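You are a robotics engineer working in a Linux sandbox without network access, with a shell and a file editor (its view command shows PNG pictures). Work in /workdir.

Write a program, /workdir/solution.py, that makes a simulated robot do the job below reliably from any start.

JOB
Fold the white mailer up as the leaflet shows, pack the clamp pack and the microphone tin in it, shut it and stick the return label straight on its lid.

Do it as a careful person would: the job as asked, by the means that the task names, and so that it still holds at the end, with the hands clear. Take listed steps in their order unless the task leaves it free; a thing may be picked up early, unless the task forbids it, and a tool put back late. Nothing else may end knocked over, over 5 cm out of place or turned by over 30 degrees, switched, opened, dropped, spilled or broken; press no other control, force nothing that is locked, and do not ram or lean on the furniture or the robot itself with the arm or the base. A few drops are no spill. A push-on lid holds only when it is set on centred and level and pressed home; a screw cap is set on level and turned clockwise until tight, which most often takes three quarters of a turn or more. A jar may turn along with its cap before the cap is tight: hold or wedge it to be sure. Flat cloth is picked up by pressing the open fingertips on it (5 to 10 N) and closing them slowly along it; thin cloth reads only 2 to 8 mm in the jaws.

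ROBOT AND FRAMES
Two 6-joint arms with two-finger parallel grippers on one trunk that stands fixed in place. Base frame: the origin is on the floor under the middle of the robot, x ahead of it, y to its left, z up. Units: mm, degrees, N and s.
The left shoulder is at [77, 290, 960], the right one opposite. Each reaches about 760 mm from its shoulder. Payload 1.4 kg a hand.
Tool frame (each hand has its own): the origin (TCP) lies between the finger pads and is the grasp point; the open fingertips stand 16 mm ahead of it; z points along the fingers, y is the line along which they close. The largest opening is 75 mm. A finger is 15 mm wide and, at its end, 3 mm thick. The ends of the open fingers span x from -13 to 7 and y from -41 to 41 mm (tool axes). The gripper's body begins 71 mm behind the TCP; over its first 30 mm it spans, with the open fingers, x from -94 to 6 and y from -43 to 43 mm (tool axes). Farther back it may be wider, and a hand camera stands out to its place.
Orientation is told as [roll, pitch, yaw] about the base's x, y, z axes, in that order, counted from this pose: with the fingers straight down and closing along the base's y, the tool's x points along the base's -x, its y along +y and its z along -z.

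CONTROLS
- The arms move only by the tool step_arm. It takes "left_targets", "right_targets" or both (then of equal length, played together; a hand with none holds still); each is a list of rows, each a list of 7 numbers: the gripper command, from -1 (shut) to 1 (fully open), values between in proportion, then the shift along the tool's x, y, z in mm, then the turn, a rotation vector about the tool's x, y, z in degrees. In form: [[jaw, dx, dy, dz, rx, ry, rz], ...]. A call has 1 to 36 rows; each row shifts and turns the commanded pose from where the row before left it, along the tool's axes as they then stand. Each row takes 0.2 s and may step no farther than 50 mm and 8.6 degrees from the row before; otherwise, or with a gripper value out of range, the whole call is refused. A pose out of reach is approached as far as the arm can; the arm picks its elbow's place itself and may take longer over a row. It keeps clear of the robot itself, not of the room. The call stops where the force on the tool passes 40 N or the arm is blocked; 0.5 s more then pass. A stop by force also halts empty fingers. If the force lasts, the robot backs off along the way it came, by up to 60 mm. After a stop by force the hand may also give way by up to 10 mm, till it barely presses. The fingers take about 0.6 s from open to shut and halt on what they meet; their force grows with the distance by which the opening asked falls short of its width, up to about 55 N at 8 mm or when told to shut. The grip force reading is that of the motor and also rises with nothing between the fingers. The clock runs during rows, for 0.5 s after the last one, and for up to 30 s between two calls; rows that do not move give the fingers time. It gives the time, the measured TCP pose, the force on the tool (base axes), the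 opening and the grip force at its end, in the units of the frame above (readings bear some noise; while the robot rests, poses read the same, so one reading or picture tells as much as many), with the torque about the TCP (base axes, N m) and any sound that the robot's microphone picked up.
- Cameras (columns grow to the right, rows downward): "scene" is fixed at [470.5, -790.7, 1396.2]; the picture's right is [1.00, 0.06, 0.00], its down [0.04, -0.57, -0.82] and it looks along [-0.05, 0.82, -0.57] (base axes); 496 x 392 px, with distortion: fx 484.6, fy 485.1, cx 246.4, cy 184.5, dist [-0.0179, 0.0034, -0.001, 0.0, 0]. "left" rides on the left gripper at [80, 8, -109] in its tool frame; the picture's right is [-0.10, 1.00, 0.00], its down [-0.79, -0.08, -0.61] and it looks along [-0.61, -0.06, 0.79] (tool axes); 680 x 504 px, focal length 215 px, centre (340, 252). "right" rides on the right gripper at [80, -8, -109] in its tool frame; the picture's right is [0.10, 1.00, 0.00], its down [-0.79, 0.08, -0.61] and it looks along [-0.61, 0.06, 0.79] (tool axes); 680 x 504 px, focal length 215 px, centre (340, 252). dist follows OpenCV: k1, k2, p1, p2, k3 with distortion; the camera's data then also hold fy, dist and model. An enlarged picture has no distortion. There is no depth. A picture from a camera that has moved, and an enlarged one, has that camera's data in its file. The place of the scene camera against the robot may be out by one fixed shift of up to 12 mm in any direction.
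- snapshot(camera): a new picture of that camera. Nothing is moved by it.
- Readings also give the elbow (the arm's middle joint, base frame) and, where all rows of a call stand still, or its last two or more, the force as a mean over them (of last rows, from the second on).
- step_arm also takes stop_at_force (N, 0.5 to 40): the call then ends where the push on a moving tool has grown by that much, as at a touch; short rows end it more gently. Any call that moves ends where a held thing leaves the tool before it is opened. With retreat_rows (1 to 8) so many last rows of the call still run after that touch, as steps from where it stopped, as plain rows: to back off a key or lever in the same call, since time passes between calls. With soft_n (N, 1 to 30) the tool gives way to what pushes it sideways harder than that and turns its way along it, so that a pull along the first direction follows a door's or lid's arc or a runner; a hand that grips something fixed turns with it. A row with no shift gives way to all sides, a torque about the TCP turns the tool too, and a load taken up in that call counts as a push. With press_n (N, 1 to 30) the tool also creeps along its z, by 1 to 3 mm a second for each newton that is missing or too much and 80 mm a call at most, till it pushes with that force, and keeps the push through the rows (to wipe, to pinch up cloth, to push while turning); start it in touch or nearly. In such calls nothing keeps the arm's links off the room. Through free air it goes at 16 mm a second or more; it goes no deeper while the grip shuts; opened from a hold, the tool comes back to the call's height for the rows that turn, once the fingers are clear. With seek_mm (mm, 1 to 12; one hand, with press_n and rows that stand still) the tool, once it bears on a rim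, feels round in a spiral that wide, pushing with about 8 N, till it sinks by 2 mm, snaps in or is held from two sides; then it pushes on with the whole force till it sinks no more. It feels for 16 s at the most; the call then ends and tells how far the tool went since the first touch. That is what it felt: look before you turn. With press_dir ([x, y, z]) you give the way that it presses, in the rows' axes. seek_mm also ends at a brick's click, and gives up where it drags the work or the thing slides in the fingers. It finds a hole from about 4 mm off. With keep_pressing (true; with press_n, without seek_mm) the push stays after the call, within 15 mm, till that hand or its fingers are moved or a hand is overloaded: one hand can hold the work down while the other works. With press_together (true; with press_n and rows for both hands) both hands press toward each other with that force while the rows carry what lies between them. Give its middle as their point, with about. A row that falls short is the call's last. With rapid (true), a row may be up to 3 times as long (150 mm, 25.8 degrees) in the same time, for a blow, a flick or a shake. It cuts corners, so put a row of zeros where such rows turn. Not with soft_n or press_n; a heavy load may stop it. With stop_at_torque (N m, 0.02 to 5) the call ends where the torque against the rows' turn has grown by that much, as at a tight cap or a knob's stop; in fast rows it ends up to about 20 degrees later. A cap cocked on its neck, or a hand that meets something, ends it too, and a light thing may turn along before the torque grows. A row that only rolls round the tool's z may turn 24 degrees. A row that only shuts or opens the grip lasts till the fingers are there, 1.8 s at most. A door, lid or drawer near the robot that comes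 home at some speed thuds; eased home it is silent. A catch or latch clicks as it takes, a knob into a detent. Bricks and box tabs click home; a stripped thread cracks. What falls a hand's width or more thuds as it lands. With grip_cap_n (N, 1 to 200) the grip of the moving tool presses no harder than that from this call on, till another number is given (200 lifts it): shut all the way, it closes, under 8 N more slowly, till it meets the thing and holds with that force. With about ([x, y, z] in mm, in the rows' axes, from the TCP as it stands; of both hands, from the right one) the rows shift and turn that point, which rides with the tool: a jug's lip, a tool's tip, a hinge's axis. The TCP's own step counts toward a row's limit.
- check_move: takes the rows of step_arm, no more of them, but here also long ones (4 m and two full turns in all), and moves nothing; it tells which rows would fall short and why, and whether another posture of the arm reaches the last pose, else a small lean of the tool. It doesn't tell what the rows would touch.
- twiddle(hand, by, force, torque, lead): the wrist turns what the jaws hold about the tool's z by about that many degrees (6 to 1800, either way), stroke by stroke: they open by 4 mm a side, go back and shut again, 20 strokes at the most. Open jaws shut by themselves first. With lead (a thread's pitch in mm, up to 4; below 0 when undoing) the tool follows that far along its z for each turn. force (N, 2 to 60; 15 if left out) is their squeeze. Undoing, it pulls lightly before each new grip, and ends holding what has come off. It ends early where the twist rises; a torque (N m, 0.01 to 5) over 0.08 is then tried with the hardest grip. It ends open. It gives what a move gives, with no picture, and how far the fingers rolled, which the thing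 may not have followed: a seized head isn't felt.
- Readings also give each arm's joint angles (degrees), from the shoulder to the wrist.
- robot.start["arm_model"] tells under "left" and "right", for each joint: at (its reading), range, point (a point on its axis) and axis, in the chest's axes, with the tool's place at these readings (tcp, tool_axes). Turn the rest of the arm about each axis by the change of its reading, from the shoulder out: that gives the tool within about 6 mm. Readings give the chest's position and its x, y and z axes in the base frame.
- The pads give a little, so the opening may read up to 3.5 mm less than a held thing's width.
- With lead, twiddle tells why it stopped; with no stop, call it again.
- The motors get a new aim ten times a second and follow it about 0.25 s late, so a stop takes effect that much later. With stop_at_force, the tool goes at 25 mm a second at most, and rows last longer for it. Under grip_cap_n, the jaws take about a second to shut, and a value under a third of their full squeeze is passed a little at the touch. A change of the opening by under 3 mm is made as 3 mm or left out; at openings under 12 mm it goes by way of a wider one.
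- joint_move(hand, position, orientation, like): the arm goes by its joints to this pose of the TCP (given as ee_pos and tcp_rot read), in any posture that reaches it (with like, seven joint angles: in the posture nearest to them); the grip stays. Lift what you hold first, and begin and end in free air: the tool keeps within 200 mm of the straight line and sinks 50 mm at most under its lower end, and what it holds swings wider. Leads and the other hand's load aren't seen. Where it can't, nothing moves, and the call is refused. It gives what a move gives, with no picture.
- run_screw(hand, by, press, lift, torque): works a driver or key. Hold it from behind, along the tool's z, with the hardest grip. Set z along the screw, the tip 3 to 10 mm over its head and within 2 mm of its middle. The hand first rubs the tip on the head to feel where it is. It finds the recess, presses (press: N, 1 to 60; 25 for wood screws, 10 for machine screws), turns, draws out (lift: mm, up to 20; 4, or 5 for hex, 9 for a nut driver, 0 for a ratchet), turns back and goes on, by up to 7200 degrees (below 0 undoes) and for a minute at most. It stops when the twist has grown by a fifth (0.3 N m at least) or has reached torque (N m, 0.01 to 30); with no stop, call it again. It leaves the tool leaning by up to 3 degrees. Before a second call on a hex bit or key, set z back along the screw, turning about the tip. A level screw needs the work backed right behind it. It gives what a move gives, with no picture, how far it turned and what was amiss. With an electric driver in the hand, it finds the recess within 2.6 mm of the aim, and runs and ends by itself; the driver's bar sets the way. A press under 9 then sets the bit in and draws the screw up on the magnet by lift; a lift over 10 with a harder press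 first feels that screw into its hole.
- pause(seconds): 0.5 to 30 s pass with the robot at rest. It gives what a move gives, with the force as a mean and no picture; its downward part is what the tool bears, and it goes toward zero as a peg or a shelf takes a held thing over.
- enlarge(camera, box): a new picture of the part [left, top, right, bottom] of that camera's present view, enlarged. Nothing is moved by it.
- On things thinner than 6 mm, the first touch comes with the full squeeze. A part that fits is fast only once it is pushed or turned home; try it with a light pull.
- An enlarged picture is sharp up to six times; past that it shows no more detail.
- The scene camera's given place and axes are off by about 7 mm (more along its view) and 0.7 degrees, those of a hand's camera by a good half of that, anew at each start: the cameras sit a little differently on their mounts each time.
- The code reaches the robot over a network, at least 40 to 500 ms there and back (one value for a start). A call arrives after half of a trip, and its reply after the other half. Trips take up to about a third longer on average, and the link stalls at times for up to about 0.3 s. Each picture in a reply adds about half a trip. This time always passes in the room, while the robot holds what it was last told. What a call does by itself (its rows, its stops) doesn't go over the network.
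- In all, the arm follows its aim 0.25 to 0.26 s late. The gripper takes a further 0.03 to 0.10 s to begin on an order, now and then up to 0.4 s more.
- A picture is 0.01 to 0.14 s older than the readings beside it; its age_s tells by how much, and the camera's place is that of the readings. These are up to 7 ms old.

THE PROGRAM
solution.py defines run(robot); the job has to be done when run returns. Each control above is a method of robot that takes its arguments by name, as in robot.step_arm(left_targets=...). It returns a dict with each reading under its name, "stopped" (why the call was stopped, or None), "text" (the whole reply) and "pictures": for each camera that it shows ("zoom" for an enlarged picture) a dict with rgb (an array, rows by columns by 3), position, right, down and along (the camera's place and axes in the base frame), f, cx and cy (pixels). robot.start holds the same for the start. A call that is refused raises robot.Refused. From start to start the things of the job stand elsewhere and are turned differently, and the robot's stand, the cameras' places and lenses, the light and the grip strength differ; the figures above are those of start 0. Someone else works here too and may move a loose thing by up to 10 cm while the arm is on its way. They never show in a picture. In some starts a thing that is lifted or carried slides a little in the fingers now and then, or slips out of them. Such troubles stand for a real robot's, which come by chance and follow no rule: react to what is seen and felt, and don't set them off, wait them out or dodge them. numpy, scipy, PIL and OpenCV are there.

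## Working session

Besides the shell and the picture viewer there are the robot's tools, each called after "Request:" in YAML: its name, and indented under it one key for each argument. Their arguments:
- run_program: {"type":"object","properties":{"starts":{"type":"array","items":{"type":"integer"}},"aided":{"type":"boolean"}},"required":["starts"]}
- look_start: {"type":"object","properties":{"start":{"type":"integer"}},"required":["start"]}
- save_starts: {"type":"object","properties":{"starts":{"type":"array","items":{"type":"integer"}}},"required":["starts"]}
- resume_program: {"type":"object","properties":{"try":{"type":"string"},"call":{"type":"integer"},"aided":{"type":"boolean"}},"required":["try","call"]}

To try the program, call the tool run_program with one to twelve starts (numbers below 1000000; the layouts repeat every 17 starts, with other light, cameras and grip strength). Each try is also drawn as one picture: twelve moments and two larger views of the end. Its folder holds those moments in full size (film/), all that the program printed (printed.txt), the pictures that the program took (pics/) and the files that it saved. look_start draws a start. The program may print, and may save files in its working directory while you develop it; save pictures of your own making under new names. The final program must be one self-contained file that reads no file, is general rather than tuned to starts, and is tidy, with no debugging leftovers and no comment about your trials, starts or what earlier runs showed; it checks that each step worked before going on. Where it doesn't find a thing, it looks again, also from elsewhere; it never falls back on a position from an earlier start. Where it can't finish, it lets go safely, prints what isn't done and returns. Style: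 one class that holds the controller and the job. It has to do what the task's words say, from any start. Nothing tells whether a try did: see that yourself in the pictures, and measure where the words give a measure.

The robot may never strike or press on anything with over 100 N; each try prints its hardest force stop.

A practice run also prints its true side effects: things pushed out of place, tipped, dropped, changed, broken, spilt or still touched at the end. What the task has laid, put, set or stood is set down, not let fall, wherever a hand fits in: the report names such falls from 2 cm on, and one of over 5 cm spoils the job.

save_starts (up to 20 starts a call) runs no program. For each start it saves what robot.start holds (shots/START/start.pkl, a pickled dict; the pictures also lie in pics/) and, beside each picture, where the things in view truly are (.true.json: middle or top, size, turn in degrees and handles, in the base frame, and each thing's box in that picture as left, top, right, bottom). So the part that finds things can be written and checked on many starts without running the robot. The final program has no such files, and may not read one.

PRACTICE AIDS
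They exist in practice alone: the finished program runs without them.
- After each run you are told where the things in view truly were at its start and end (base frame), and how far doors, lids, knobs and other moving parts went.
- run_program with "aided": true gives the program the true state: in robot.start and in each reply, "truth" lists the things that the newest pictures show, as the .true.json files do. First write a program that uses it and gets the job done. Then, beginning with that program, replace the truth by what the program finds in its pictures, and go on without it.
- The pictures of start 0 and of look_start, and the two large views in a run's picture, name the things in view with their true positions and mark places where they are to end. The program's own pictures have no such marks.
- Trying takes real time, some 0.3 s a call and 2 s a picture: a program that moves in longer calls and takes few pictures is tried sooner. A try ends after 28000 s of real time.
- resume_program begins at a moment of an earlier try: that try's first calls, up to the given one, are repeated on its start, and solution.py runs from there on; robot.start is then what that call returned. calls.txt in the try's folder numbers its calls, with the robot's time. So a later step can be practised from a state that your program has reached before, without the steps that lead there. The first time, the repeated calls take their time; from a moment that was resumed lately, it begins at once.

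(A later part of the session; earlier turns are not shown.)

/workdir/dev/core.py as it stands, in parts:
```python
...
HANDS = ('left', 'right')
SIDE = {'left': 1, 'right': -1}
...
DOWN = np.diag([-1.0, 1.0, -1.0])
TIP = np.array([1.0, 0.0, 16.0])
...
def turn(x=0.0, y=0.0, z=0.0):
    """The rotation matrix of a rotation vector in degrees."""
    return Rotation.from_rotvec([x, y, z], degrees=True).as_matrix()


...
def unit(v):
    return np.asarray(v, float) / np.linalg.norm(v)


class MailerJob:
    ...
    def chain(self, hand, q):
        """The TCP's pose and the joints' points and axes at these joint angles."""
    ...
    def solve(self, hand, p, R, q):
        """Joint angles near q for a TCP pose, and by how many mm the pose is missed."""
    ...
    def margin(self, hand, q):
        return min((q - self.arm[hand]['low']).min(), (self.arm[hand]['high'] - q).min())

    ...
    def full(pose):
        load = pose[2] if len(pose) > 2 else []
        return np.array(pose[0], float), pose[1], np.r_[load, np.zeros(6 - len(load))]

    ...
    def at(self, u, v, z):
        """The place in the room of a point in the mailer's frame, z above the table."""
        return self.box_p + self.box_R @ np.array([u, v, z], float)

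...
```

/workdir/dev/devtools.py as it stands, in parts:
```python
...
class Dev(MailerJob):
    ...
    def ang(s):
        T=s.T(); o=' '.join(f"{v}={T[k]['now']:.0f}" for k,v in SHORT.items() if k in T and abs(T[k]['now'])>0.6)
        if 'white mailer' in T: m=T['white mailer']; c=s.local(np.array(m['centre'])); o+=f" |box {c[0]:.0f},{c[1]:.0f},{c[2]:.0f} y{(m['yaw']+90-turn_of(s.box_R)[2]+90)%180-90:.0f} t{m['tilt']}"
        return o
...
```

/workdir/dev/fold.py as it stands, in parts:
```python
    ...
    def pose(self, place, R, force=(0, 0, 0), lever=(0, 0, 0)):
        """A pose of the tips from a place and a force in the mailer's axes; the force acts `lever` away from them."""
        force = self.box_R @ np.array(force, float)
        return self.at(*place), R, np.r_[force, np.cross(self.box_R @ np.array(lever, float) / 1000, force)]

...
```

```bash
cd /workdir && cat dev/fold.py dev/devtools.py mk.py show.py out.sh && cat dev/e16.py dev/e13.py dev/e14.py
```

```text
    # ---------------------------------------------------------------- poses in the mailer's frame

    def pose(self, place, R, force=(0, 0, 0), lever=(0, 0, 0)):
        """A pose of the tips from a place and a force in the mailer's axes; the force acts `lever` away from them."""
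        force = self.box_R @ np.array(force, float)
        return self.at(*place), R, np.r_[force, np.cross(self.box_R @ np.array(lever, float) / 1000, force)]

    def turned(self, R, w):
        return self.box_R @ turn(*w) @ self.box_R.T @ R

    def reaches(self, hand, poses):
        return self.track(hand, poses, 40, 8) is not None

    # ---------------------------------------------------------------- the flat blank

    def steer(self, target):
        """Slide the flat blank to a place and square to the robot, with a fingertip in the notch behind each back ear."""
        yaw = turn_of(self.box_R)[2]
        n = int(max(np.linalg.norm(target - self.box_p) / 10, abs(yaw) / 3)) + 2
        above, paths = {}, {}
        for h in HANDS:
            places = [self.at(117, SIDE[h] * 108, 0), self.at(114, SIDE[h] * 98, 0)]
            places += [self.box_p + s * (target - self.box_p) + turn(z=yaw * (1 - s)) @ [111.5, SIDE[h] * 87, 0]
                       for s in np.linspace(0, 1, n)]
            for lean in (25, 32, 40, 48, 56):
                poses = [(p + [0, 0, 2], self.stance(h, p, lean), np.r_[1.5 * unit(p - last + [0, 0, -1e-3])[:2], -3.5])
                         for p, last in zip(places, places[:1] + places)]
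                if self.reaches(h, poses):
                    break
            above[h] = [(poses[0][0] + [0, 0, z], poses[0][1]) for z in (60, 14)]
            paths[h] = self.touch(h, *poses[0])[1:] + poses[1:]
        self.move(**above, jaw=dict.fromkeys(HANDS, 0), rest=1)
        for h in HANDS:
            self.settle(h, *above[h][-1], within=2.5)
        self.move(**paths, rest=1)
        self.say('steered', *HANDS)
        self.move(**{h: [(self.tip(h)[0] + [0, 0, z], self.goal[h][1]) for z in (10, 70)] for h in HANDS}, rest=1)
        self.box_p, self.box_R = target, np.eye(3)

    def prise(self, hand, edge, out, camera, tilt=42.0):
        """Raise a panel that lies on the table: one finger bears on the card past the crease, the other lifts the edge."""
        edge, out, camera = np.r_[edge, 0.0], np.r_[out, 0.0], np.r_[camera, 0.0]
        axis, up = np.cross(out, [0, 0, 1]), np.array([0, 0, 1.0])
        middle, heel = edge - 32 * out, edge - 61 * out + 3 * up

        def bearing(R, angle, gap, press):
            lever = turn(*(angle * axis)) @ (-out * gap / 2)
            return self.pose(heel - lever, self.turned(R, angle * axis), -press * up, 0.8 * lever)

        for lean in (0.05, 0.15, 0.25, 0.35):
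            R = self.facing(-0.05 * out - lean * camera - up, camera)
            down = self.touch(hand, *self.pose(middle + up, R, -24 * up, -15 * out))
            lift = [bearing(R, a, 60 - a / 8, 24) for a in np.linspace(0, tilt, 7)[1:]]
            if self.reaches(hand, down + lift + [bearing(R, tilt, 74, 10)]):
                break
        self.go(hand, self.pose(middle + 60 * up, R), down[0], jaw=75, rest=1, grip_cap_n=200)
        self.settle(hand, *down[0])
        self.go(hand, *down[1:])
        self.go(hand, jaw=60, rest=3)
        self.say('pinch %.2f %.0fN' % (lean, self.state[hand + '_grasp_force']), hand)
        self.go(hand, *lift, swing=8, jaw=0, grip_cap_n=7)
        self.say('tilt', hand)
        held = self.state[hand + '_grip_width'] > 42
        self.go(hand, bearing(R, tilt, 74, 10), jaw=74, grip_cap_n=200, rest=1)
        self.go(hand, bearing(R, tilt, 74, 0), self.pose(middle + 70 * up, R))
        return held

import pickle, base64
np.set_printoptions(precision=1, suppress=True, linewidth=200)
SHORT={'front wall':'F','back wall':'B','lid':'lid','tuck flap':'flap','left front ear':'LFe','right front ear':'RFe','left back ear':'LBe','right back ear':'RBe','left outer wall':'Lo','right outer wall':'Ro','left wall top':'Lt','right wall top':'Rt','left inner wall':'Li','right inner wall':'Ri','left lid wing':'Lw','right lid wing':'Rw'}
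HIST=[]; SNAP={}
class Dev(MailerJob):
    def __init__(s, robot):
        s.log=[]; s.ncall=0; s.tag=''
        class W:
            def __getattr__(w, n):
                a=getattr(robot,n)
                if n in ('start','Refused'): return a
                def f(**k):
                    s.ncall+=1; r=a(**k)
                    if 'truth' in r: s.truth=r['truth']
                    for line in r['text'].split('\n'):
                        if any(x in line for x in ('sound','heard','click','stopped','reach','thud')): print('   !',s.ncall,line[:200])
                    return r
                return f
        st=dict(robot.start)
        if 'arm_model' not in st or 'left' not in st.get('pictures',{}) or st['time']>0:
            s.robot=W(); s.state=st; s.truth=st.get('truth'); return
        super().__init__(W()); s.truth=st.get('truth')
    def on_look(s, camera, picture, reply):
        s.log.append(dict(tag=s.tag,call=s.ncall,cam=camera,pic=picture,truth=reply.get('truth'),box=(s.box_p,s.box_R),tips={h:s.tip(h) for h in HANDS},jaw={h:s.state[h+'_grip_width'] for h in HANDS},q={h:s.joints(h) for h in HANDS},ang=dict(getattr(s,'angle',{}))))
    def move(s,*a,**k):
        ok=k.pop('ok',False); r=super().move(*a,**k)
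        s.snap()
        HIST.append(dict(call=s.ncall,r=r,cmd=dict(s.command),goal=dict(s.goal),state={k:v for k,v in s.state.items() if k not in ('pictures','truth')}))
        if r and not ok and not (k.get('stop_at_force') or k.get('stop_at_torque')): s.say('ABORT',*HANDS); raise RuntimeError(r)
        return r
    def T(s): return {t['name'].replace('white mailer ',''):t for t in s.truth or []}
    def ang(s):
        T=s.T(); o=' '.join(f"{v}={T[k]['now']:.0f}" for k,v in SHORT.items() if k in T and abs(T[k]['now'])>0.6)
        if 'white mailer' in T: m=T['white mailer']; c=s.local(np.array(m['centre'])); o+=f" |box {c[0]:.0f},{c[1]:.0f},{c[2]:.0f} y{(m['yaw']+90-turn_of(s.box_R)[2]+90)%180-90:.0f} t{m['tilt']}"
        return o
    def say(s, tag, *hands):
        o=f'{s.ncall:3d} {tag}'
        for h in hands:
            f=lambda a,d=0:','.join(f'{x:.{d}f}' for x in a); t=s.local(s.tip(h)[0])
            o+=f" {h[0].upper()}({f(t,1)}) d({f(s.local(s.goal[h][0])-t)}) r({f(s.box_R.T@turn_of(s.goal[h][1]@s.tip(h)[1].T))}) F({f(s.box_R.T@s.force(h))}) w{s.state[h+'_grip_width']:.0f}"
        print(o, s.ang()); s.snap()
    def zoom(s, P, half, tag='', cam='scene'):
        c=dict(s.scene0) if cam=='scene' else dict(f=215.,cx=340.,cy=252.,size=(504,680))
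        if cam!='scene': c['p'],c['R']=s.camera(cam)
        u,v=s.project(c,P); z=(P-c['p'])@c['R'][:,2]; H,W=c['size']
        hw=min(half*c['f']/z,W/2-1); hh=hw*H/W
        u=np.clip(u,hw,W-hw); v=np.clip(v,hh,H-hh); s.tag=tag
        return s.look(cam,[u-hw,v-hh,u+hw,v+hh])
    def box_from_truth(s):
        m=s.T()['white mailer']; s.box_p=np.array(m['centre'][:2]+[740.]); s.box_R=turn(z=m['yaw']+90)
        if not hasattr(s,'scene0'):
            c=dict(s.state['pictures']['scene']); c['p'],c['R']=s.given_camera(c); c['size']=c.pop('rgb').shape[:2]; s.scene0=c
    def P(s,pos,R,F=(0,0,0),off=(0,0,0)):
        F=s.box_R@np.array(F,float); return s.at(*pos),R,np.r_[F,np.cross(s.box_R@np.array(off,float)/1000,F)]
    def rot(s,R,u=0,v=0,z=0): return s.box_R@turn(u,v,z)@s.box_R.T@R
    def sync(s,off=(0,5)):
        m=s.T()['white mailer']; y=turn_of(s.box_R)[2]; s.box_R=turn(z=y+(m['yaw']+90-1-y+90)%180-90); s.box_p=np.array(m['centre'][:2]+[740.])-turn(z=-31)@np.r_[off,0]
    def snap(s):
        d={k:v for k,v in s.__dict__.items() if k not in ('robot','log','state','truth')}
        d['state']={k:v for k,v in s.state.items() if k not in ('pictures','truth','arm_model')}
        SNAP[s.ncall]=pickle.dumps(d)
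    def mark(s, name):
        d={k:v for k,v in s.__dict__.items() if k not in ('robot','log','state','truth')}
        d['state']={k:v for k,v in s.state.items() if k not in ('pictures','truth')}
        pickle.dump(d,open(f'mark_{name}.pkl','wb')); print('MARK',name,'call',s.ncall)
    def restore(s):
        s.__dict__.update(pickle.loads(base64.b64decode(MARK))); s.log=[]
        if not hasattr(s,'goal'): s.goal={h:s.full(s.tip(h)) for h in HANDS}
def run(robot):
    s=Dev(robot)
    try:
        if MARK: s.restore()
        experiment(s)
    except RuntimeError as e:
        import traceback; print('ERR',e,[f'{f.name}:{f.lineno}' for f in traceback.extract_tb(e.__traceback__)][1:])
    finally:
        pickle.dump(s.log,open('log.pkl','wb')); pickle.dump(SNAP,open('snap.pkl','wb')); pickle.dump((HIST,s.arm),open('hist.pkl','wb'))
def sd(a): return np.sin(np.radians(a))
def cd(a): return np.cos(np.radians(a))
A=lambda *a: np.array(a,float)
import sys,base64,glob,pickle
# mk.py exp.py [mark.pkl | run:call]
src=open('/workdir/dev/core.py').read()+open('/workdir/dev/fold.py').read()+open('/workdir/dev/devtools.py').read()
mark=b''
if len(sys.argv)>2:
    a=sys.argv[2]
    if ':' in a:
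        r,c=a.split(':'); d=sorted(glob.glob('/workdir/runs/'+r+'*'))[-1]; S=pickle.load(open(d+'/snap.pkl','rb')); mark=S[int(c)]
    else: mark=open(a,'rb').read()
src+=f'\nMARK={base64.b64encode(mark).decode()!r}\n'+open(sys.argv[1]).read()
compile(src,'solution.py','exec'); open('/workdir/solution.py','w').write(src)
import sys,glob,pickle,cv2,numpy as np
# show.py [run] [idx list|tag] : montage of logged pictures
d=sorted(glob.glob('/workdir/runs/*'))[-1] if len(sys.argv)<2 or sys.argv[1]=='-' else sorted(glob.glob('/workdir/runs/'+sys.argv[1]+'*'))[-1]
L=pickle.load(open(d+'/log.pkl','rb'))
sel=list(range(len(L)))
if len(sys.argv)>2:
    a=sys.argv[2]
    sel=eval('sel['+a+']') if ':' in a else [int(x) for x in a.split(',')] if a.replace(',','').replace('-','').isdigit() else [i for i in sel if any(L[i]['tag'].startswith(t) for t in a.split(','))]
n=len(sel); cols=int(sys.argv[3]) if len(sys.argv)>3 else (3 if n<=9 else 4 if n<=16 else 5); w=min(600,1600//cols); h=int(w*0.76)
ims=[]
for i in sel:
    im=cv2.resize(L[i]['pic']['rgb'][...,::-1],(w,h),interpolation=cv2.INTER_AREA); im=(255*(im/255.)**0.8).astype(np.uint8)
    cv2.putText(im,f"{i} c{L[i]['call']} {L[i]['cam'][0]} {L[i]['tag']}",(5,18),0,0.55,(0,255,0),2); ims.append(im)
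while len(ims)%cols and n>cols: ims.append(np.zeros_like(ims[0]))
cv2.imwrite('/workdir/tmp/a.jpg',np.vstack([np.hstack(ims[k:k+cols]) for k in range(0,len(ims),cols)])); print(d,len(L))
d=$(ls -d /workdir/runs/* | tail -1); python3 -c "
import sys
t=open('$d/printed.txt').read()
print(t[:-2000] if len(t)>2000 else '')"
def experiment(s):
    s.steer(A(365,5,740))
    print(s.refit_blank(s.look('right')),s.box_p,turn_of(s.box_R)); s.say('at')
    s.go('left',s.park('left'))
    for k in range(2):
        if s.prise('right',(106.3,-95),(1,0),(0,-1),50): break
    s.say('back'); s.zoom(s.at(50,-50,20),200,'back')
    for k in range(2):
        if s.prise('right',(-109,-50),(-1,0),(0,-1),35): break
    s.say('front')
    for k in range(2):
        if s.prise('right',(-25,-202.5),(0,-1),(-1,0),42): break
    s.say('side'); s.zoom(s.at(0,-50,20),220,'side')
def F(s): return s.T()['front wall']['now']
def ratchet(s,h,v,T,b=12):
    R0=s.facing([0,0.1,-1],A(0,-1,0))
    u=s.local(np.array(s.T()['white mailer']['centre']))[0]-51.4+b
    lead=A(u,v,3)
    def pose(t,w,f,dz=0):
        o=turn(y=t)@A(w/2,0,0); return s.P(lead-o+A(0,0,dz),s.rot(R0,v=t),(0,0,-f),o)
    s.go(h,pose(3,75,0,8),jaw=75,grip_cap_n=200,rest=1)
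    s.go(h,*s.touch(h,*pose(3,75,22))[2:])
    a=F(s); w=min(70,b+57.6*cd(a)+3)
    s.go(h,pose(3,w,22),jaw=0,grip_cap_n=7,rest=6); s.say('shut',h)
    w=s.state[h+'_grip_width']; c=57.6*sd(a)
    d=lambda t: min((abs(-(b+57.6*cd(x))*sd(t)+57.6*sd(x)*cd(t)-c),(b+57.6*cd(x))*cd(t)+57.6*sd(x)*sd(t)) for x in np.arange(a,170))[1]
    s.go(h,*[pose(t,d(t),22) for t in np.linspace(3,T,7)[1:]],swing=8); s.say('tilt',h)
    s.go(h,pose(T,75,10),jaw=75,grip_cap_n=200,rest=2); s.say('open',h)
def experiment(s):
    for k in range(4):
        ratchet(s,'right',-45,42)
    s.zoom(s.at(-60,-20,20),120,'end')
def experiment(s):
    h='left'; R=s.facing([0.45,-0.2,-1],A(0,1,0))
    v=25
    def pt(a,r=35,off=4): return (-49-r*cd(a)-off*sd(a),v,1.5+r*sd(a)-off*cd(a))
    a0=55
    for a,f in ((90,1.5),(130,3),(150,4),(165,5),(178,8)):
        s.go(h,*[s.P(pt(b),R,(f*sd(b)*(b-50)/(a-50),0,f*cd(b)*(b-50)/(a-50))) for b in np.linspace(a0,a,6)],step=10); s.say(f'a{a}',h)
        if a>140:
            s.go(h,*[s.P(pt(b),R) for b in np.linspace(a,55,8)],step=10,rest=2); s.say('back',h); a0=60
        else: a0=a
    s.zoom(s.at(-60,-20,20),120,'end')
```

```bash
cd /workdir && ls tmp runs start0/pics shots/0 shots/0/pics && cat start0/pics/000_scene.json | head -50
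```

```text
runs:
002_start5
003_start5
004_start0
005_start0
006_start11
006_start15
007_start11
008_start11
009_start0
010_start0
011_start0
012_start0
013_start0
014_start0
015_start0
016_start0
017_start0
018_start0
019_start0
020_start0
021_start0
022_start0
023_start0
024_start0
025_start0

shots/0:
pics
start.pkl

shots/0/pics:
000_left.json
000_left.png
000_left.true.json
000_right.json
000_right.png
000_right.true.json
000_scene.json
000_scene.png
000_scene.true.json

start0/pics:
000_left.json
000_left.png
000_right.json
000_right.png
000_scene.json
000_scene.png

tmp:
D.pkl
a.jpg
a.png
b.png
blank.png
cal0.pkl
cal11.pkl
hold0.pkl
m0.jpg
m1.jpg
m2.jpg
t.py
{"position": [470.5, -790.7, 1396.2], "right": [0.998, 0.0636, 0.0], "down": [0.0362, -0.568, -0.8222], "along": [-0.0523, 0.8206, -0.5691], "f": 484.6, "cx": 246.4, "cy": 184.5, "fy": 485.1, "dist": [-0.0179, 0.0034, -0.001, 0.0, 0], "model": "radial", "age_s": 0.046}
```

View /workdir/start0/pics/000_scene.png

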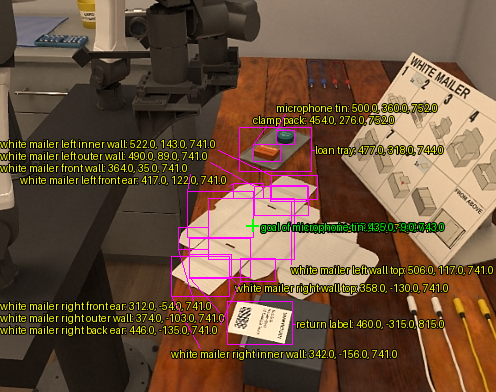

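```bash
cd /workdir && python3 -c "
import json
t=json.load(open('shots/0/pics/000_scene.true.json'))
for x in (t if isinstance(t,list) else t.get('things',t)): print(json.dumps(x)[:420])
"; cat runs/025_start0/printed.txt; ls runs/023_start0; cat runs/023_start0/calls.txt | tail -5
```

```text
{"name": "white mailer", "centre": [432.0, -7.0, 741.0], "size": [166.0, 103.0, 3.0], "yaw": -121.0, "tilt": 0, "foot_top_z": [740.0, 743.0], "box": [208, 198, 294, 259]}
{"name": "clamp pack", "centre": [454.0, 276.0, 752.0], "size": [56.0, 40.0, 17.0], "yaw": -25.0, "tilt": 0, "foot_top_z": [744.0, 761.0], "box": [253, 144, 280, 161]}
{"name": "white mailer inside", "top": [435.0, -9.0, 743.0], "size": [122.0, 76.0], "yaw": -121.0}
{"name": "microphone tin", "centre": [500.0, 360.0, 752.0], "size": [48.0, 48.0, 17.0], "yaw": -29.0, "tilt": 0, "foot_top_z": [744.0, 761.0], "box": [276, 130, 294, 144]}
{"name": "return label", "centre": [460.0, -315.0, 815.0], "size": [60.0, 85.0, 0.0], "yaw": -101.0, "tilt": 0, "foot_top_z": [814.0, 816.0], "box": [227, 301, 292, 344]}
{"name": "white mailer left front ear", "centre": [417.0, 122.0, 741.0], "handles": [[429.0, 134.0, 741.0]], "moves": "turns", "axis": [0.86, -0.52, 0.0], "pivot": [404.0, 104.0, 741.0], "now": -0.0, "shut_open": [90.0, 0.0], "box": [233, 183, 263, 198]}
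{"name": "white mailer front wall", "centre": [364.0, 35.0, 741.0], "moves": "turns", "axis": [0.52, 0.86, 0.0], "pivot": [388.0, 20.0, 741.0], "now": 0.0, "shut_open": [90.0, 0.0], "box": [187, 191, 253, 237]}
{"name": "white mailer right front ear", "centre": [312.0, -54.0, 741.0], "handles": [[306.0, -70.0, 741.0]], "moves": "turns", "axis": [-0.86, 0.52, 0.0], "pivot": [321.0, -33.0, 741.0], "now": -0.0, "shut_open": [90.0, 0.0], "box": [178, 227, 208, 249]}
{"name": "white mailer right wall top", "centre": [358.0, -130.0, 741.0], "moves": "turns", "axis": [-0.86, 0.52, 0.0], "pivot": [360.0, -127.0, 741.0], "now": -0.0, "shut_open": [90.0, 0.0], "box": [189, 254, 231, 278]}
{"name": "white mailer right inner wall", "centre": [342.0, -156.0, 741.0], "handles": [[331.0, -174.0, 741.0]], "moves": "turns", "axis": [-0.86, 0.52, 0.0], "pivot": [356.0, -133.0, 741.0], "now": -0.0, "shut_open": [90.0, 0.0], "box": [171, 256, 229, 296]}
{"name": "white mailer left outer wall", "centre": [490.0, 89.0, 741.0], "moves": "turns", "axis": [0.86, -0.52, 0.0], "pivot": [475.0, 65.0, 741.0], "now": -0.0, "shut_open": [90.0, 0.0], "box": [254, 186, 308, 215]}
{"name": "white mailer right outer wall", "centre": [374.0, -103.0, 741.0], "moves": "turns", "axis": [-0.86, 0.52, 0.0], "pivot": [389.0, -78.0, 741.0], "now": -0.0, "shut_open": [90.0, 0.0], "box": [189, 238, 250, 277]}
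{"name": "white mailer left wall top", "centre": [506.0, 117.0, 741.0], "moves": "turns", "axis": [0.86, -0.52, 0.0], "pivot": [504.0, 114.0, 741.0], "now": -0.0, "shut_open": [90.0, 0.0], "box": [270, 185, 307, 201]}
{"name": "white mailer left inner wall", "centre": [522.0, 143.0, 741.0], "handles": [[532.0, 161.0, 741.0]], "moves": "turns", "axis": [0.86, -0.52, 0.0], "pivot": [508.0, 120.0, 741.0], "now": -0.0, "shut_open": [90.0, 0.0], "box": [271, 175, 317, 199]}
{"name": "white mailer right back ear", "centre": [446.0, -135.0, 741.0], "handles": [[434.0, -147.0, 741.0]], "moves": "turns", "axis": [-0.86, 0.52, 0.0], "pivot": [460.0, -117.0, 741.0], "now": 0.0, "shut_open": [90.0, 0.0], "box": [240, 258, 275, 281]}
{"name": "loan tray", "centre": [477.0, 318.0, 744.0], "size": [110.0, 200.0, 8.0], "yaw": -29.0, "tilt": 0, "foot_top_z": [740.0, 748.0], "box": [239, 127, 311, 171]}
ERR a pose is out of reach ['experiment:511', 'steer:392', 'move:453', 'move:152']
calls.txt
film
film.png
hist.pkl
log.pkl
pics
printed.txt
snap.pkl
solution.py
73 139.7 s step_arm
74 142.3 s step_arm
75 145.2 s step_arm
76 149.5 s step_arm
77 149.6 s enlarge
```

View /workdir/tmp/blank.png

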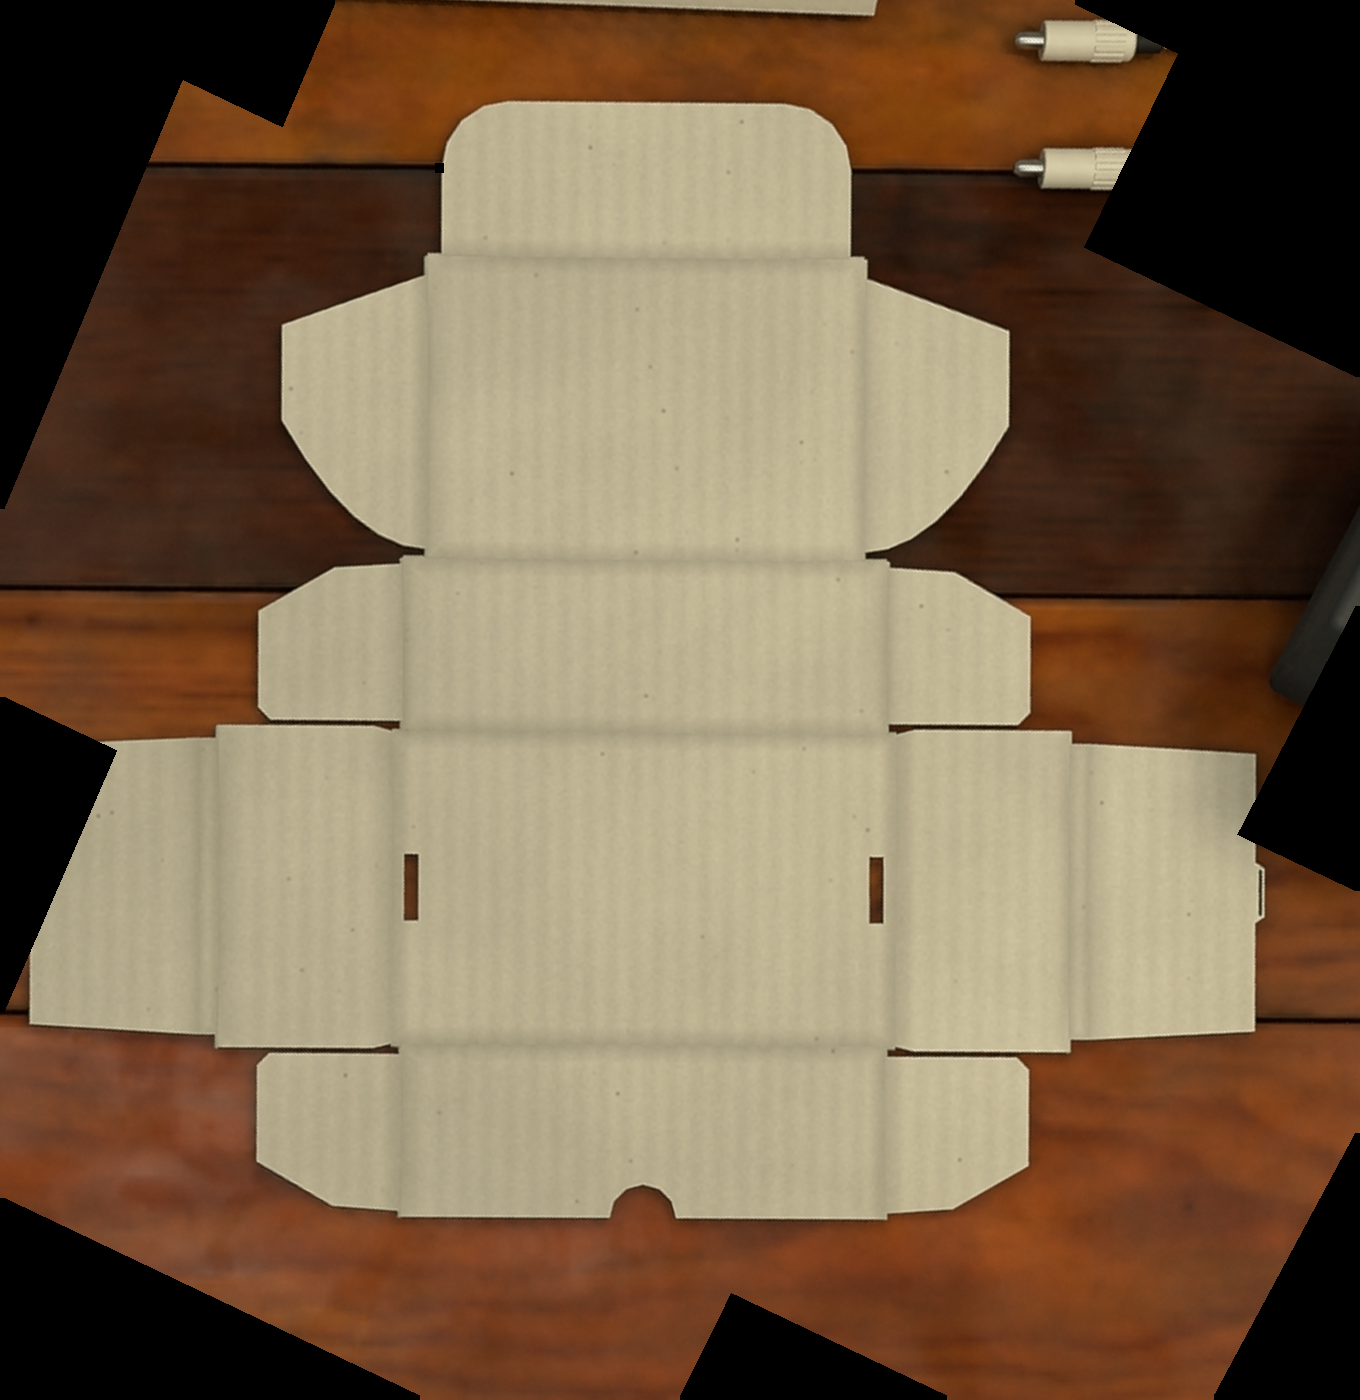

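```bash
cd /workdir && ls runs/023_start0/film && python3 - <<'E'
import pickle,numpy as np
exec(open('dev/core.py').read())
np.set_printoptions(precision=1,suppress=True)
class Rb: start=pickle.load(open('shots/0/start.pkl','rb'))
s=MailerJob(Rb)
for h in HANDS:
    a=s.arm[h]; print(a['low'],a['high'],a['at'])
    p,R,pts,ax=s.chain(h,a['at']); print(pts); print((pts-p)@R); print(ax@R)
import cv2,glob
f=sorted(glob.glob('runs/023_start0/film/*')); print([cv2.imread(x).shape for x in f][:14])
try:
    import matplotlib; print('mpl')
except Exception as e: print(e)
E
nproc
```

```text
00_116s.png
01_116s.png
02_123s.png
03_123s.png
04_130s.png
05_130s.png
06_140s.png
07_140s.png
08_149s.png
09_149s.png
10_150s.png
11_150s.png
[-148.  -88.    2.  -88.    2. -118.] [173. 118. 175.  88. 178. 118.] [29.2 12.3 96.  71.4 90.3 29. ]
[[  60.2  300.   919. ]
 [  77.6  290.2  959.9]
 [ 126.9  262.6 1217.8]
 [ 346.3  139.8 1197.6]
 [ 381.   120.4 1123.8]
 [ 346.7  139.8 1088.3]]
[[ 244.1  158.6   37.1]
 [ 226.5  149.    -3.7]
 [ 175.5  122.4 -261.4]
 [ -44.2    0.4 -240.2]
 [ -78.6  -19.1 -166.3]
 [ -44.     0.1 -130.9]]
[[ 0.  -0.   1. ]
 [-0.5  0.9  0. ]
 [-0.5  0.9  0. ]
 [-0.5  0.9  0. ]
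 [-0.9 -0.5  0. ]
 [-0.  -0.  -1. ]]
[-148.  -88.    2.  -88.    2. -118.] [173. 118. 175.  88. 178. 118.] [41.7 12.3 83.8 83.6 90.3 41.4]
[[  60.2 -300.   919. ]
 [  75.1 -286.7  959.9]
 [ 117.1 -249.3 1217.8]
 [ 303.8  -83.1 1251.6]
 [ 333.6  -56.5 1177.8]
 [ 304.4  -82.8 1142.3]]
[[ 202.8 -216.3   90.4]
 [ 187.5 -203.    49.6]
 [ 143.4 -165.7 -208. ]
 [ -44.3   -0.3 -240.3]
 [ -73.6   26.2 -166.2]
 [ -44.    -0.  -131. ]]
[[-0.   0.  -1. ]
 [ 0.7  0.7 -0. ]
 [ 0.7  0.7 -0. ]
 [ 0.7  0.7 -0. ]
 [ 0.7 -0.7 -0. ]
 [-0.  -0.   1. ]]
[(400, 640, 3), (400, 640, 3), (400, 640, 3), (400, 640, 3), (400, 640, 3), (400, 640, 3), (400, 640, 3), (400, 640, 3), (400, 640, 3), (400, 640, 3), (400, 640, 3), (400, 640, 3)]
No module named 'matplotlib'
2
```

View /workdir/runs/023_start0/film.png

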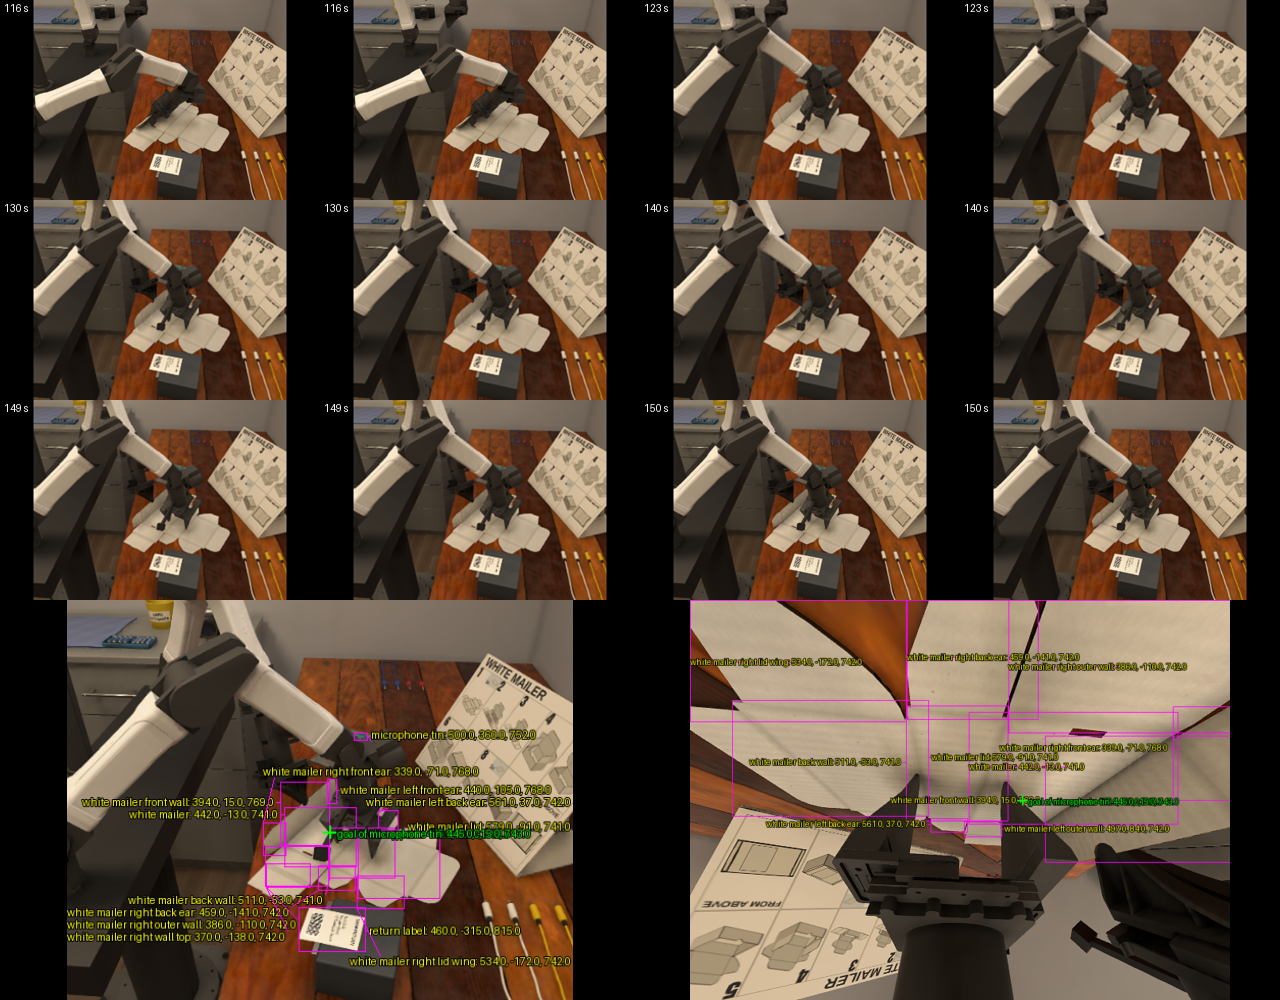

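```bash
cd /workdir && cat > dev/plan.py <<'E'
# offline design toolkit: exec(open('dev/plan.py').read())
import pickle,numpy as np,cv2
exec(open('/workdir/dev/core.py').read())
np.set_printoptions(precision=1,suppress=True,linewidth=200)
A=lambda *a: np.array(a,float)
def sd(a): return np.sin(np.radians(a))
def cd(a): return np.cos(np.radians(a))
def mirror(poly): return poly+[(u,-v) for u,v in poly[::-1]]
PAN={'base':(None,(0,0),(0,0),mirror([(51.4,83.3),(-51.4,83.3)])),
 'F':('base',(-51.4,0),(-1,0),mirror([(-51.4,80.8),(-109,80.8)])),
 'B':('base',(51.4,0),(1,0),mirror([(108.6,80.8),(51.4,80.8)])),
 'lid':('B',(108.6,0),(1,0),mirror([(208.5,73.1),(108.6,73.1)])),
 'flap':('lid',(208.5,0),(1,0),mirror([(260.3,46),(254,61.2),(239,67.6),(208.5,67.6)]))}
for n,g in (('L',1),('R',-1)):
    f=lambda poly:[(u,g*v) for u,v in poly][::g]
    PAN[n+'Fe']=('F',(0,80*g),(0,g),f([(-55,80),(-55,124),(-59.2,127.7),(-91.3,127.6),(-105.6,102.7),(-107,80)]))
    PAN[n+'Be']=('B',(0,80*g),(0,g),f([(107,80),(105.6,102.7),(91.3,127.6),(59.2,127.7),(55,124),(55,80)]))
    PAN[n+'o']=('base',(0,83.3*g),(0,g),f([(53.3,83.3),(53.3,140.3),(-53.3,140.3),(-53.3,83.3)]))
    PAN[n+'t']=(n+'o',(0,140.3*g),(0,g),f([(49.1,140.3),(49.1,147.1),(-49.1,147.1),(-49.1,140.3)]))
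    PAN[n+'i']=(n+'t',(0,147.1*g),(0,g),f([(49,147.1),(45.9,202.5),(-45.9,202.5),(-49,147.1)]))
    PAN[n+'w']=('lid',(0,71.7*g),(0,g),f([(203,71.7),(185.5,120.4),(154.2,120.4),(130.8,104.6),(116,87.3),(110,71.7)]))
def frames(ang):
    out={}
    for n,(par,piv,o,poly) in PAN.items():
        if par is None: out[n]=(np.eye(3),np.zeros(3)); continue
        M=turn(*(ang.get(n,0)*np.cross(A(*o,0),A(0,0,1)))); c=A(*piv,1.5); R,t=out[par]
        out[n]=(R@M,t+R@(c-M@c))
    return out
def on(ang,n,u,v,z=1.5):
    R,t=frames(ang)[n]; return R@A(u,v,z)+t
PTS={}
for n,(par,piv,o,poly) in PAN.items():
    P=np.array(poly,np.float32); e=[a+(b-a)*k for a,b in zip(P,np.roll(P,-1,0)) for k in np.arange(0,1,4/max(4,np.linalg.norm(b-a)))]
    g=[(u,v) for u in np.arange(P[:,0].min(),P[:,0].max(),6) for v in np.arange(P[:,1].min(),P[:,1].max(),6) if cv2.pointPolygonTest(P,(float(u),float(v)),False)>0]
    X=np.array(e+g); PTS[n]=np.c_[X,np.full(len(X),1.5)]
def seg(X,a,b):
    a=np.array(a,float); d=np.array(b,float)-a; t=np.clip((X-a)@d/(d@d+1e-9),0,1); return np.linalg.norm(X-a-t[:,None]*d,axis=1)
def boxd(q): q=np.array(q); return np.linalg.norm(np.maximum(q,0),axis=0)+np.minimum(q.max(0),0)
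def finger_sdf(X,jaw):
    x,y,d=X[:,0],np.abs(X[:,1])-jaw/2,16-X[:,2]
    return boxd([np.maximum(-d,d-72),np.maximum(x-7,(-4-d*0.98-x)*0.714),np.maximum(-y,(y-2.5-0.24*d)*0.97)])
def caps(s,h,p,R,q):
    W=lambda *x:p+R@(A(*x)-TIP); g=SIDE[h]
    c=[(W(-44,0,-90),W(-44,0,-160),30),(W(-16,0,-122),W(70,8*g,-122),12),(W(80,8*g-10,-114),W(80,8*g+10,-114),20)]
    if q is not None:
        _,_,P,ax=s.chain(h,q); m=W(-44,0,-166)
        c+=[(m,P[3],34),(m,m+(P[4]-m)*1.9,32),(P[3]-ax[3]*20,P[3]+ax[3]*20,36),(P[3],P[2],40),(P[2],P[1],45)]
    return c
def hand_sdf(s,h,p,R,jaw,q,Xw,skip=0):
    X=(Xw-p)@R+TIP; f=finger_sdf(X,jaw)
    b=boxd([np.abs(X[:,0]+44)-50,np.abs(X[:,1])-max(45,jaw/2+24),np.abs(X[:,2]+69)-16])
    for a,e,r in caps(s,h,p,R,q): b=np.minimum(b,seg(Xw,a,e)-r)
    return f,b,X
def hand_pts(s,h,p,R,jaw,q):
    P=[(x,g*(jaw/2+t*(2.5+0.24*d)),16-d) for d in (0,12,25,40,55,70) for x in np.linspace(7,-4-d*0.98,2+d//20) for g in (1,-1) for t in (0,1)]
    w=max(45,jaw/2+24); P+=[(x,y,z) for x in (-94,-69,-44,-19,6) for y in (-w,-w/2,0,w/2,w) for z in (-53,-85)]
    dep=16-np.array(P)[:,2]; P=(np.array(P)-TIP)@R.T+p; r=np.zeros(len(P))
    for a,e,rr in caps(s,h,p,R,q):
        n=2+int(np.linalg.norm(e-a)/30); P=np.r_[P,np.linspace(a,e,n)]; r=np.r_[r,[rr]*n]; dep=np.r_[dep,[99]*n]
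    return P,r,dep
class Rb: start=pickle.load(open('/workdir/shots/0/start.pkl','rb'))
s=MailerJob(Rb); s.box_p=A(365,0,740); s.box_R=np.eye(3)
def ik(h,p,R,q=None):
    if q is None:
        best=None
        for roll in (0,-70,70):
            q0=s.arm[h]['at'].copy(); q0[1]=60;q0[2]=70;q0[3]=30; q0[5]=roll; r=s.solve(h,p-R@TIP,R,q0)
            if best is None or r[1]<best[1]-0.01: best=r
            if best[1]<0.1: break
        return best
    return s.solve(h,p-R@TIP,R,q)
def card(ang,pose=None):
    Fr=frames(ang); X={n:PTS[n]@R.T+t for n,(R,t) in Fr.items()}
    if pose: X={n:x@pose[0].T+pose[1] for n,x in X.items()}
    return {n:x@s.box_R.T+s.box_p for n,x in X.items()}
def check(h,pl,R,jaw,ang,touch=(),other=None,q=None,near=14,pose=None,X=None):
    """pl in box frame; returns dict of clearances"""
    p=s.at(*pl); q,miss=ik(h,p,R,q); o={'miss':miss,'joint':s.margin(h,q) if miss<1 else -miss,'q':q}
    X=X or card(ang,pose); names=np.concatenate([[n]*len(x) for n,x in X.items()]); Xw=np.concatenate(list(X.values()))
    f,b,L=hand_sdf(s,h,p,R,jaw,q,Xw)
    t=np.isin(names,list(touch)); f=np.where(t,99,f)
    d=np.minimum(f,b)-1.5; k=d.argmin(); o['card']=d[k]; o['who']=names[k]+('f' if f[k]<b[k] else 'b')
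    P,r,dep=hand_pts(s,h,p,R,jaw,q); m=dep>near
    o['table']=(P[m,2]-r[m]-743).min()
    o['board']=(boxd([P[:,0]-165,np.abs(P[:,2]-875)-15,np.abs(P[:,1])-420])-r)[:-16].min()
    if other:
        h2,pl2,R2,j2,q2=other; f,b,_=hand_sdf(s,h2,s.at(*pl2),R2,j2,q2,P); o['arm']=(np.minimum(f,b)-r).min()
    return o
def fmt(o): return ' '.join(f'{k}={v:.0f}' if k!='who' else f'({v})' for k,v in o.items() if k not in('q','miss'))
def ori(az,lean,roll):
    """body leans toward azimuth az (box frame, 0=+u back, 90=left, 180=robot); roll 0: camera on top, 180: underneath"""
    return s.box_R@turn(z=az)@turn(y=lean)@turn(z=roll)@DOWN
def draw(items,ang,views=((180,30),(90,0),(180,0),(180,89)),size=380,half=220,centre=(0,0,70),pose=None):
    ims=[]
    for az,el in views:
        e=s.box_R@A(cd(az)*cd(el),sd(az)*cd(el),sd(el)); rt=unit(np.cross(A(0,0,1),e)); up=np.cross(e,rt); c=s.at(*centre); polys=[]
        pr=lambda X:np.c_[size/2+(X-c)@rt*size/2/half,size/2-(X-c)@up*size/2/half]
        for n,(R,t) in frames(ang).items():
            X=np.c_[PAN[n][3],np.full(len(PAN[n][3]),1.5)]@R.T+t
            if pose: X=X@pose[0].T+pose[1]
            X=X@s.box_R.T+s.box_p; polys.append((X,(190,220,230)))
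        for h,pl,R,jaw,q in items:
            p=s.at(*pl); col=(200,120,60) if h=='left' else (60,60,200); W=lambda P:(np.array(P,float)-TIP)@R.T+p
            for g in (1,-1): polys.append((W([(x,g*(jaw/2+t*(2.5+.24*d)),16-d) for d in (0,70) for x in (7,-4-.98*d) for t in (0,1)]),col))
            w=max(45,jaw/2+24); polys.append((W([(x,y,z) for x in (-94,6) for y in (-w,w) for z in (-53,-85)]),col))
            for a,b,r in caps(s,h,p,R,q):
                k=np.array([rt*cd(t)+up*sd(t) for t in range(0,360,30)])*r; polys.append((np.r_[a+k,b+k],col))
        im=np.full((size,size,3),255,np.uint8)
        cv2.polylines(im,[pr(np.array([A(165,y,z) if x else A(100,y,z) for x,y,z in ((1,-400,860),(1,400,860),(1,400,890),(0,400,890),(0,-400,890),(1,-400,890))])).astype(np.int32)],True,(0,150,0))
        for X,col in sorted(polys,key=lambda a:(a[0]@e).mean()):
            H=cv2.convexHull(pr(X).astype(np.int32)); o=im.copy(); cv2.fillConvexPoly(o,H,col); im=cv2.addWeighted(o,.55,im,.45,0); cv2.polylines(im,[H],True,(0,0,0),1,cv2.LINE_AA)
        ims.append(im)
    return np.hstack(ims)
E
cat > tmp/t.py <<'E'
exec(open('/workdir/dev/plan.py').read())
# reach map: max lean by azimuth for the right hand at several places (best roll range)
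for pl in [(0,0,30),(0,-80,50),(0,-200,10),(80,-80,30),(-80,-80,30),(50,-100,110),(0,0,200),(-100,0,20)]:
    print(pl)
    for az in (0,-45,-90,-135,180,135,90):
        o=''
        for roll in (0,90,180,-90):
            ok=[l for l in range(0,91,10) if (lambda r:r[1]<1 and s.margin('right',r[0])>6)(ik('right',s.at(*pl),ori(az,l,roll)))]
            o+=f' r{roll}:{min(ok)}-{max(ok)}' if ok else f' r{roll}:---'
        print('  az',az,o)
E
time python3 tmp/t.py
```

```text
(0, 0, 30)
  az 0  r0:0-10 r90:0-10 r180:--- r-90:---
  az -45  r0:0-50 r90:0-50 r180:0-40 r-90:---
  az -90  r0:--- r90:0-80 r180:0-80 r-90:---
  az -135  r0:--- r90:0-60 r180:0-60 r-90:0-60
  az 180  r0:--- r90:--- r180:0-80 r-90:0-80
  az 135  r0:0-60 r90:--- r180:0-50 r-90:0-50
  az 90  r0:0-10 r90:--- r180:--- r-90:0-10
(0, -80, 50)
  az 0  r0:0-20 r90:0-20 r180:--- r-90:30-30
  az -45  r0:0-50 r90:0-50 r180:0-30 r-90:---
  az -90  r0:20-70 r90:0-80 r180:0-80 r-90:---
  az -135  r0:--- r90:0-60 r180:0-60 r-90:0-60
  az 180  r0:--- r90:--- r180:0-70 r-90:0-70
  az 135  r0:0-70 r90:--- r180:0-50 r-90:0-70
  az 90  r0:0-30 r90:--- r180:--- r-90:0-30
(0, -200, 10)
  az 0  r0:0-30 r90:0-30 r180:--- r-90:0-30
  az -45  r0:0-50 r90:0-40 r180:0-0 r-90:---
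  az -90  r0:0-80 r90:0-80 r180:0-60 r-90:---
  az -135  r0:--- r90:0-60 r180:0-60 r-90:0-10
  az 180  r0:--- r90:0-40 r180:0-60 r-90:0-60
  az 135  r0:0-80 r90:--- r180:0-70 r-90:0-80
  az 90  r0:0-50 r90:--- r180:0-10 r-90:0-50
(80, -80, 30)
  az 0  r0:0-10 r90:0-10 r180:--- r-90:20-20
  az -45  r0:0-30 r90:0-20 r180:0-20 r-90:---
  az -90  r0:10-70 r90:0-80 r180:0-80 r-90:---
  az -135  r0:--- r90:0-70 r180:0-70 r-90:0-60
  az 180  r0:--- r90:60-60 r180:0-70 r-90:0-70
  az 135  r0:0-80 r90:--- r180:0-70 r-90:0-70
  az 90  r0:0-20 r90:--- r180:--- r-90:0-10
(-80, -80, 30)
  az 0  r0:0-30 r90:0-30 r180:--- r-90:40-40
  az -45  r0:0-70 r90:0-60 r180:0-40 r-90:---
  az -90  r0:40-60 r90:0-80 r180:0-80 r-90:---
  az -135  r0:--- r90:0-40 r180:0-50 r-90:0-40
  az 180  r0:50-50 r90:--- r180:0-80 r-90:0-80
  az 135  r0:0-70 r90:--- r180:0-40 r-90:0-60
  az 90  r0:0-40 r90:--- r180:--- r-90:0-40
(50, -100, 110)
  az 0  r0:0-10 r90:0-10 r180:--- r-90:10-10
  az -45  r0:0-30 r90:0-20 r180:0-20 r-90:---
  az -90  r0:10-80 r90:0-80 r180:0-80 r-90:---
  az -135  r0:--- r90:0-70 r180:0-70 r-90:0-70
  az 180  r0:--- r90:60-70 r180:0-80 r-90:0-80
  az 135  r0:0-70 r90:--- r180:0-70 r-90:0-70
  az 90  r0:0-20 r90:--- r180:--- r-90:0-10
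(0, 0, 200)
  az 0  r0:--- r90:--- r180:--- r-90:---
  az -45  r0:--- r90:--- r180:--- r-90:---
  az -90  r0:--- r90:10-90 r180:10-90 r-90:80-80
  az -135  r0:--- r90:10-80 r180:10-90 r-90:10-80
  az 180  r0:--- r90:80-80 r180:10-90 r-90:10-90
  az 135  r0:--- r90:--- r180:--- r-90:---
  az 90  r0:--- r90:--- r180:--- r-90:---
(-100, 0, 20)
  az 0  r0:0-30 r90:0-30 r180:--- r-90:---
  az -45  r0:0-70 r90:0-70 r180:0-60 r-90:---
  az -90  r0:--- r90:0-70 r180:0-70 r-90:---
  az -135  r0:--- r90:0-50 r180:0-60 r-90:0-60
  az 180  r0:20-80 r90:--- r180:0-80 r-90:0-80
  az 135  r0:0-50 r90:--- r180:0-30 r-90:0-50
  az 90  r0:0-20 r90:30-30 r180:--- r-90:0-20
real	0m25.171s
user	0m25.155s
sys	0m0.084s
```

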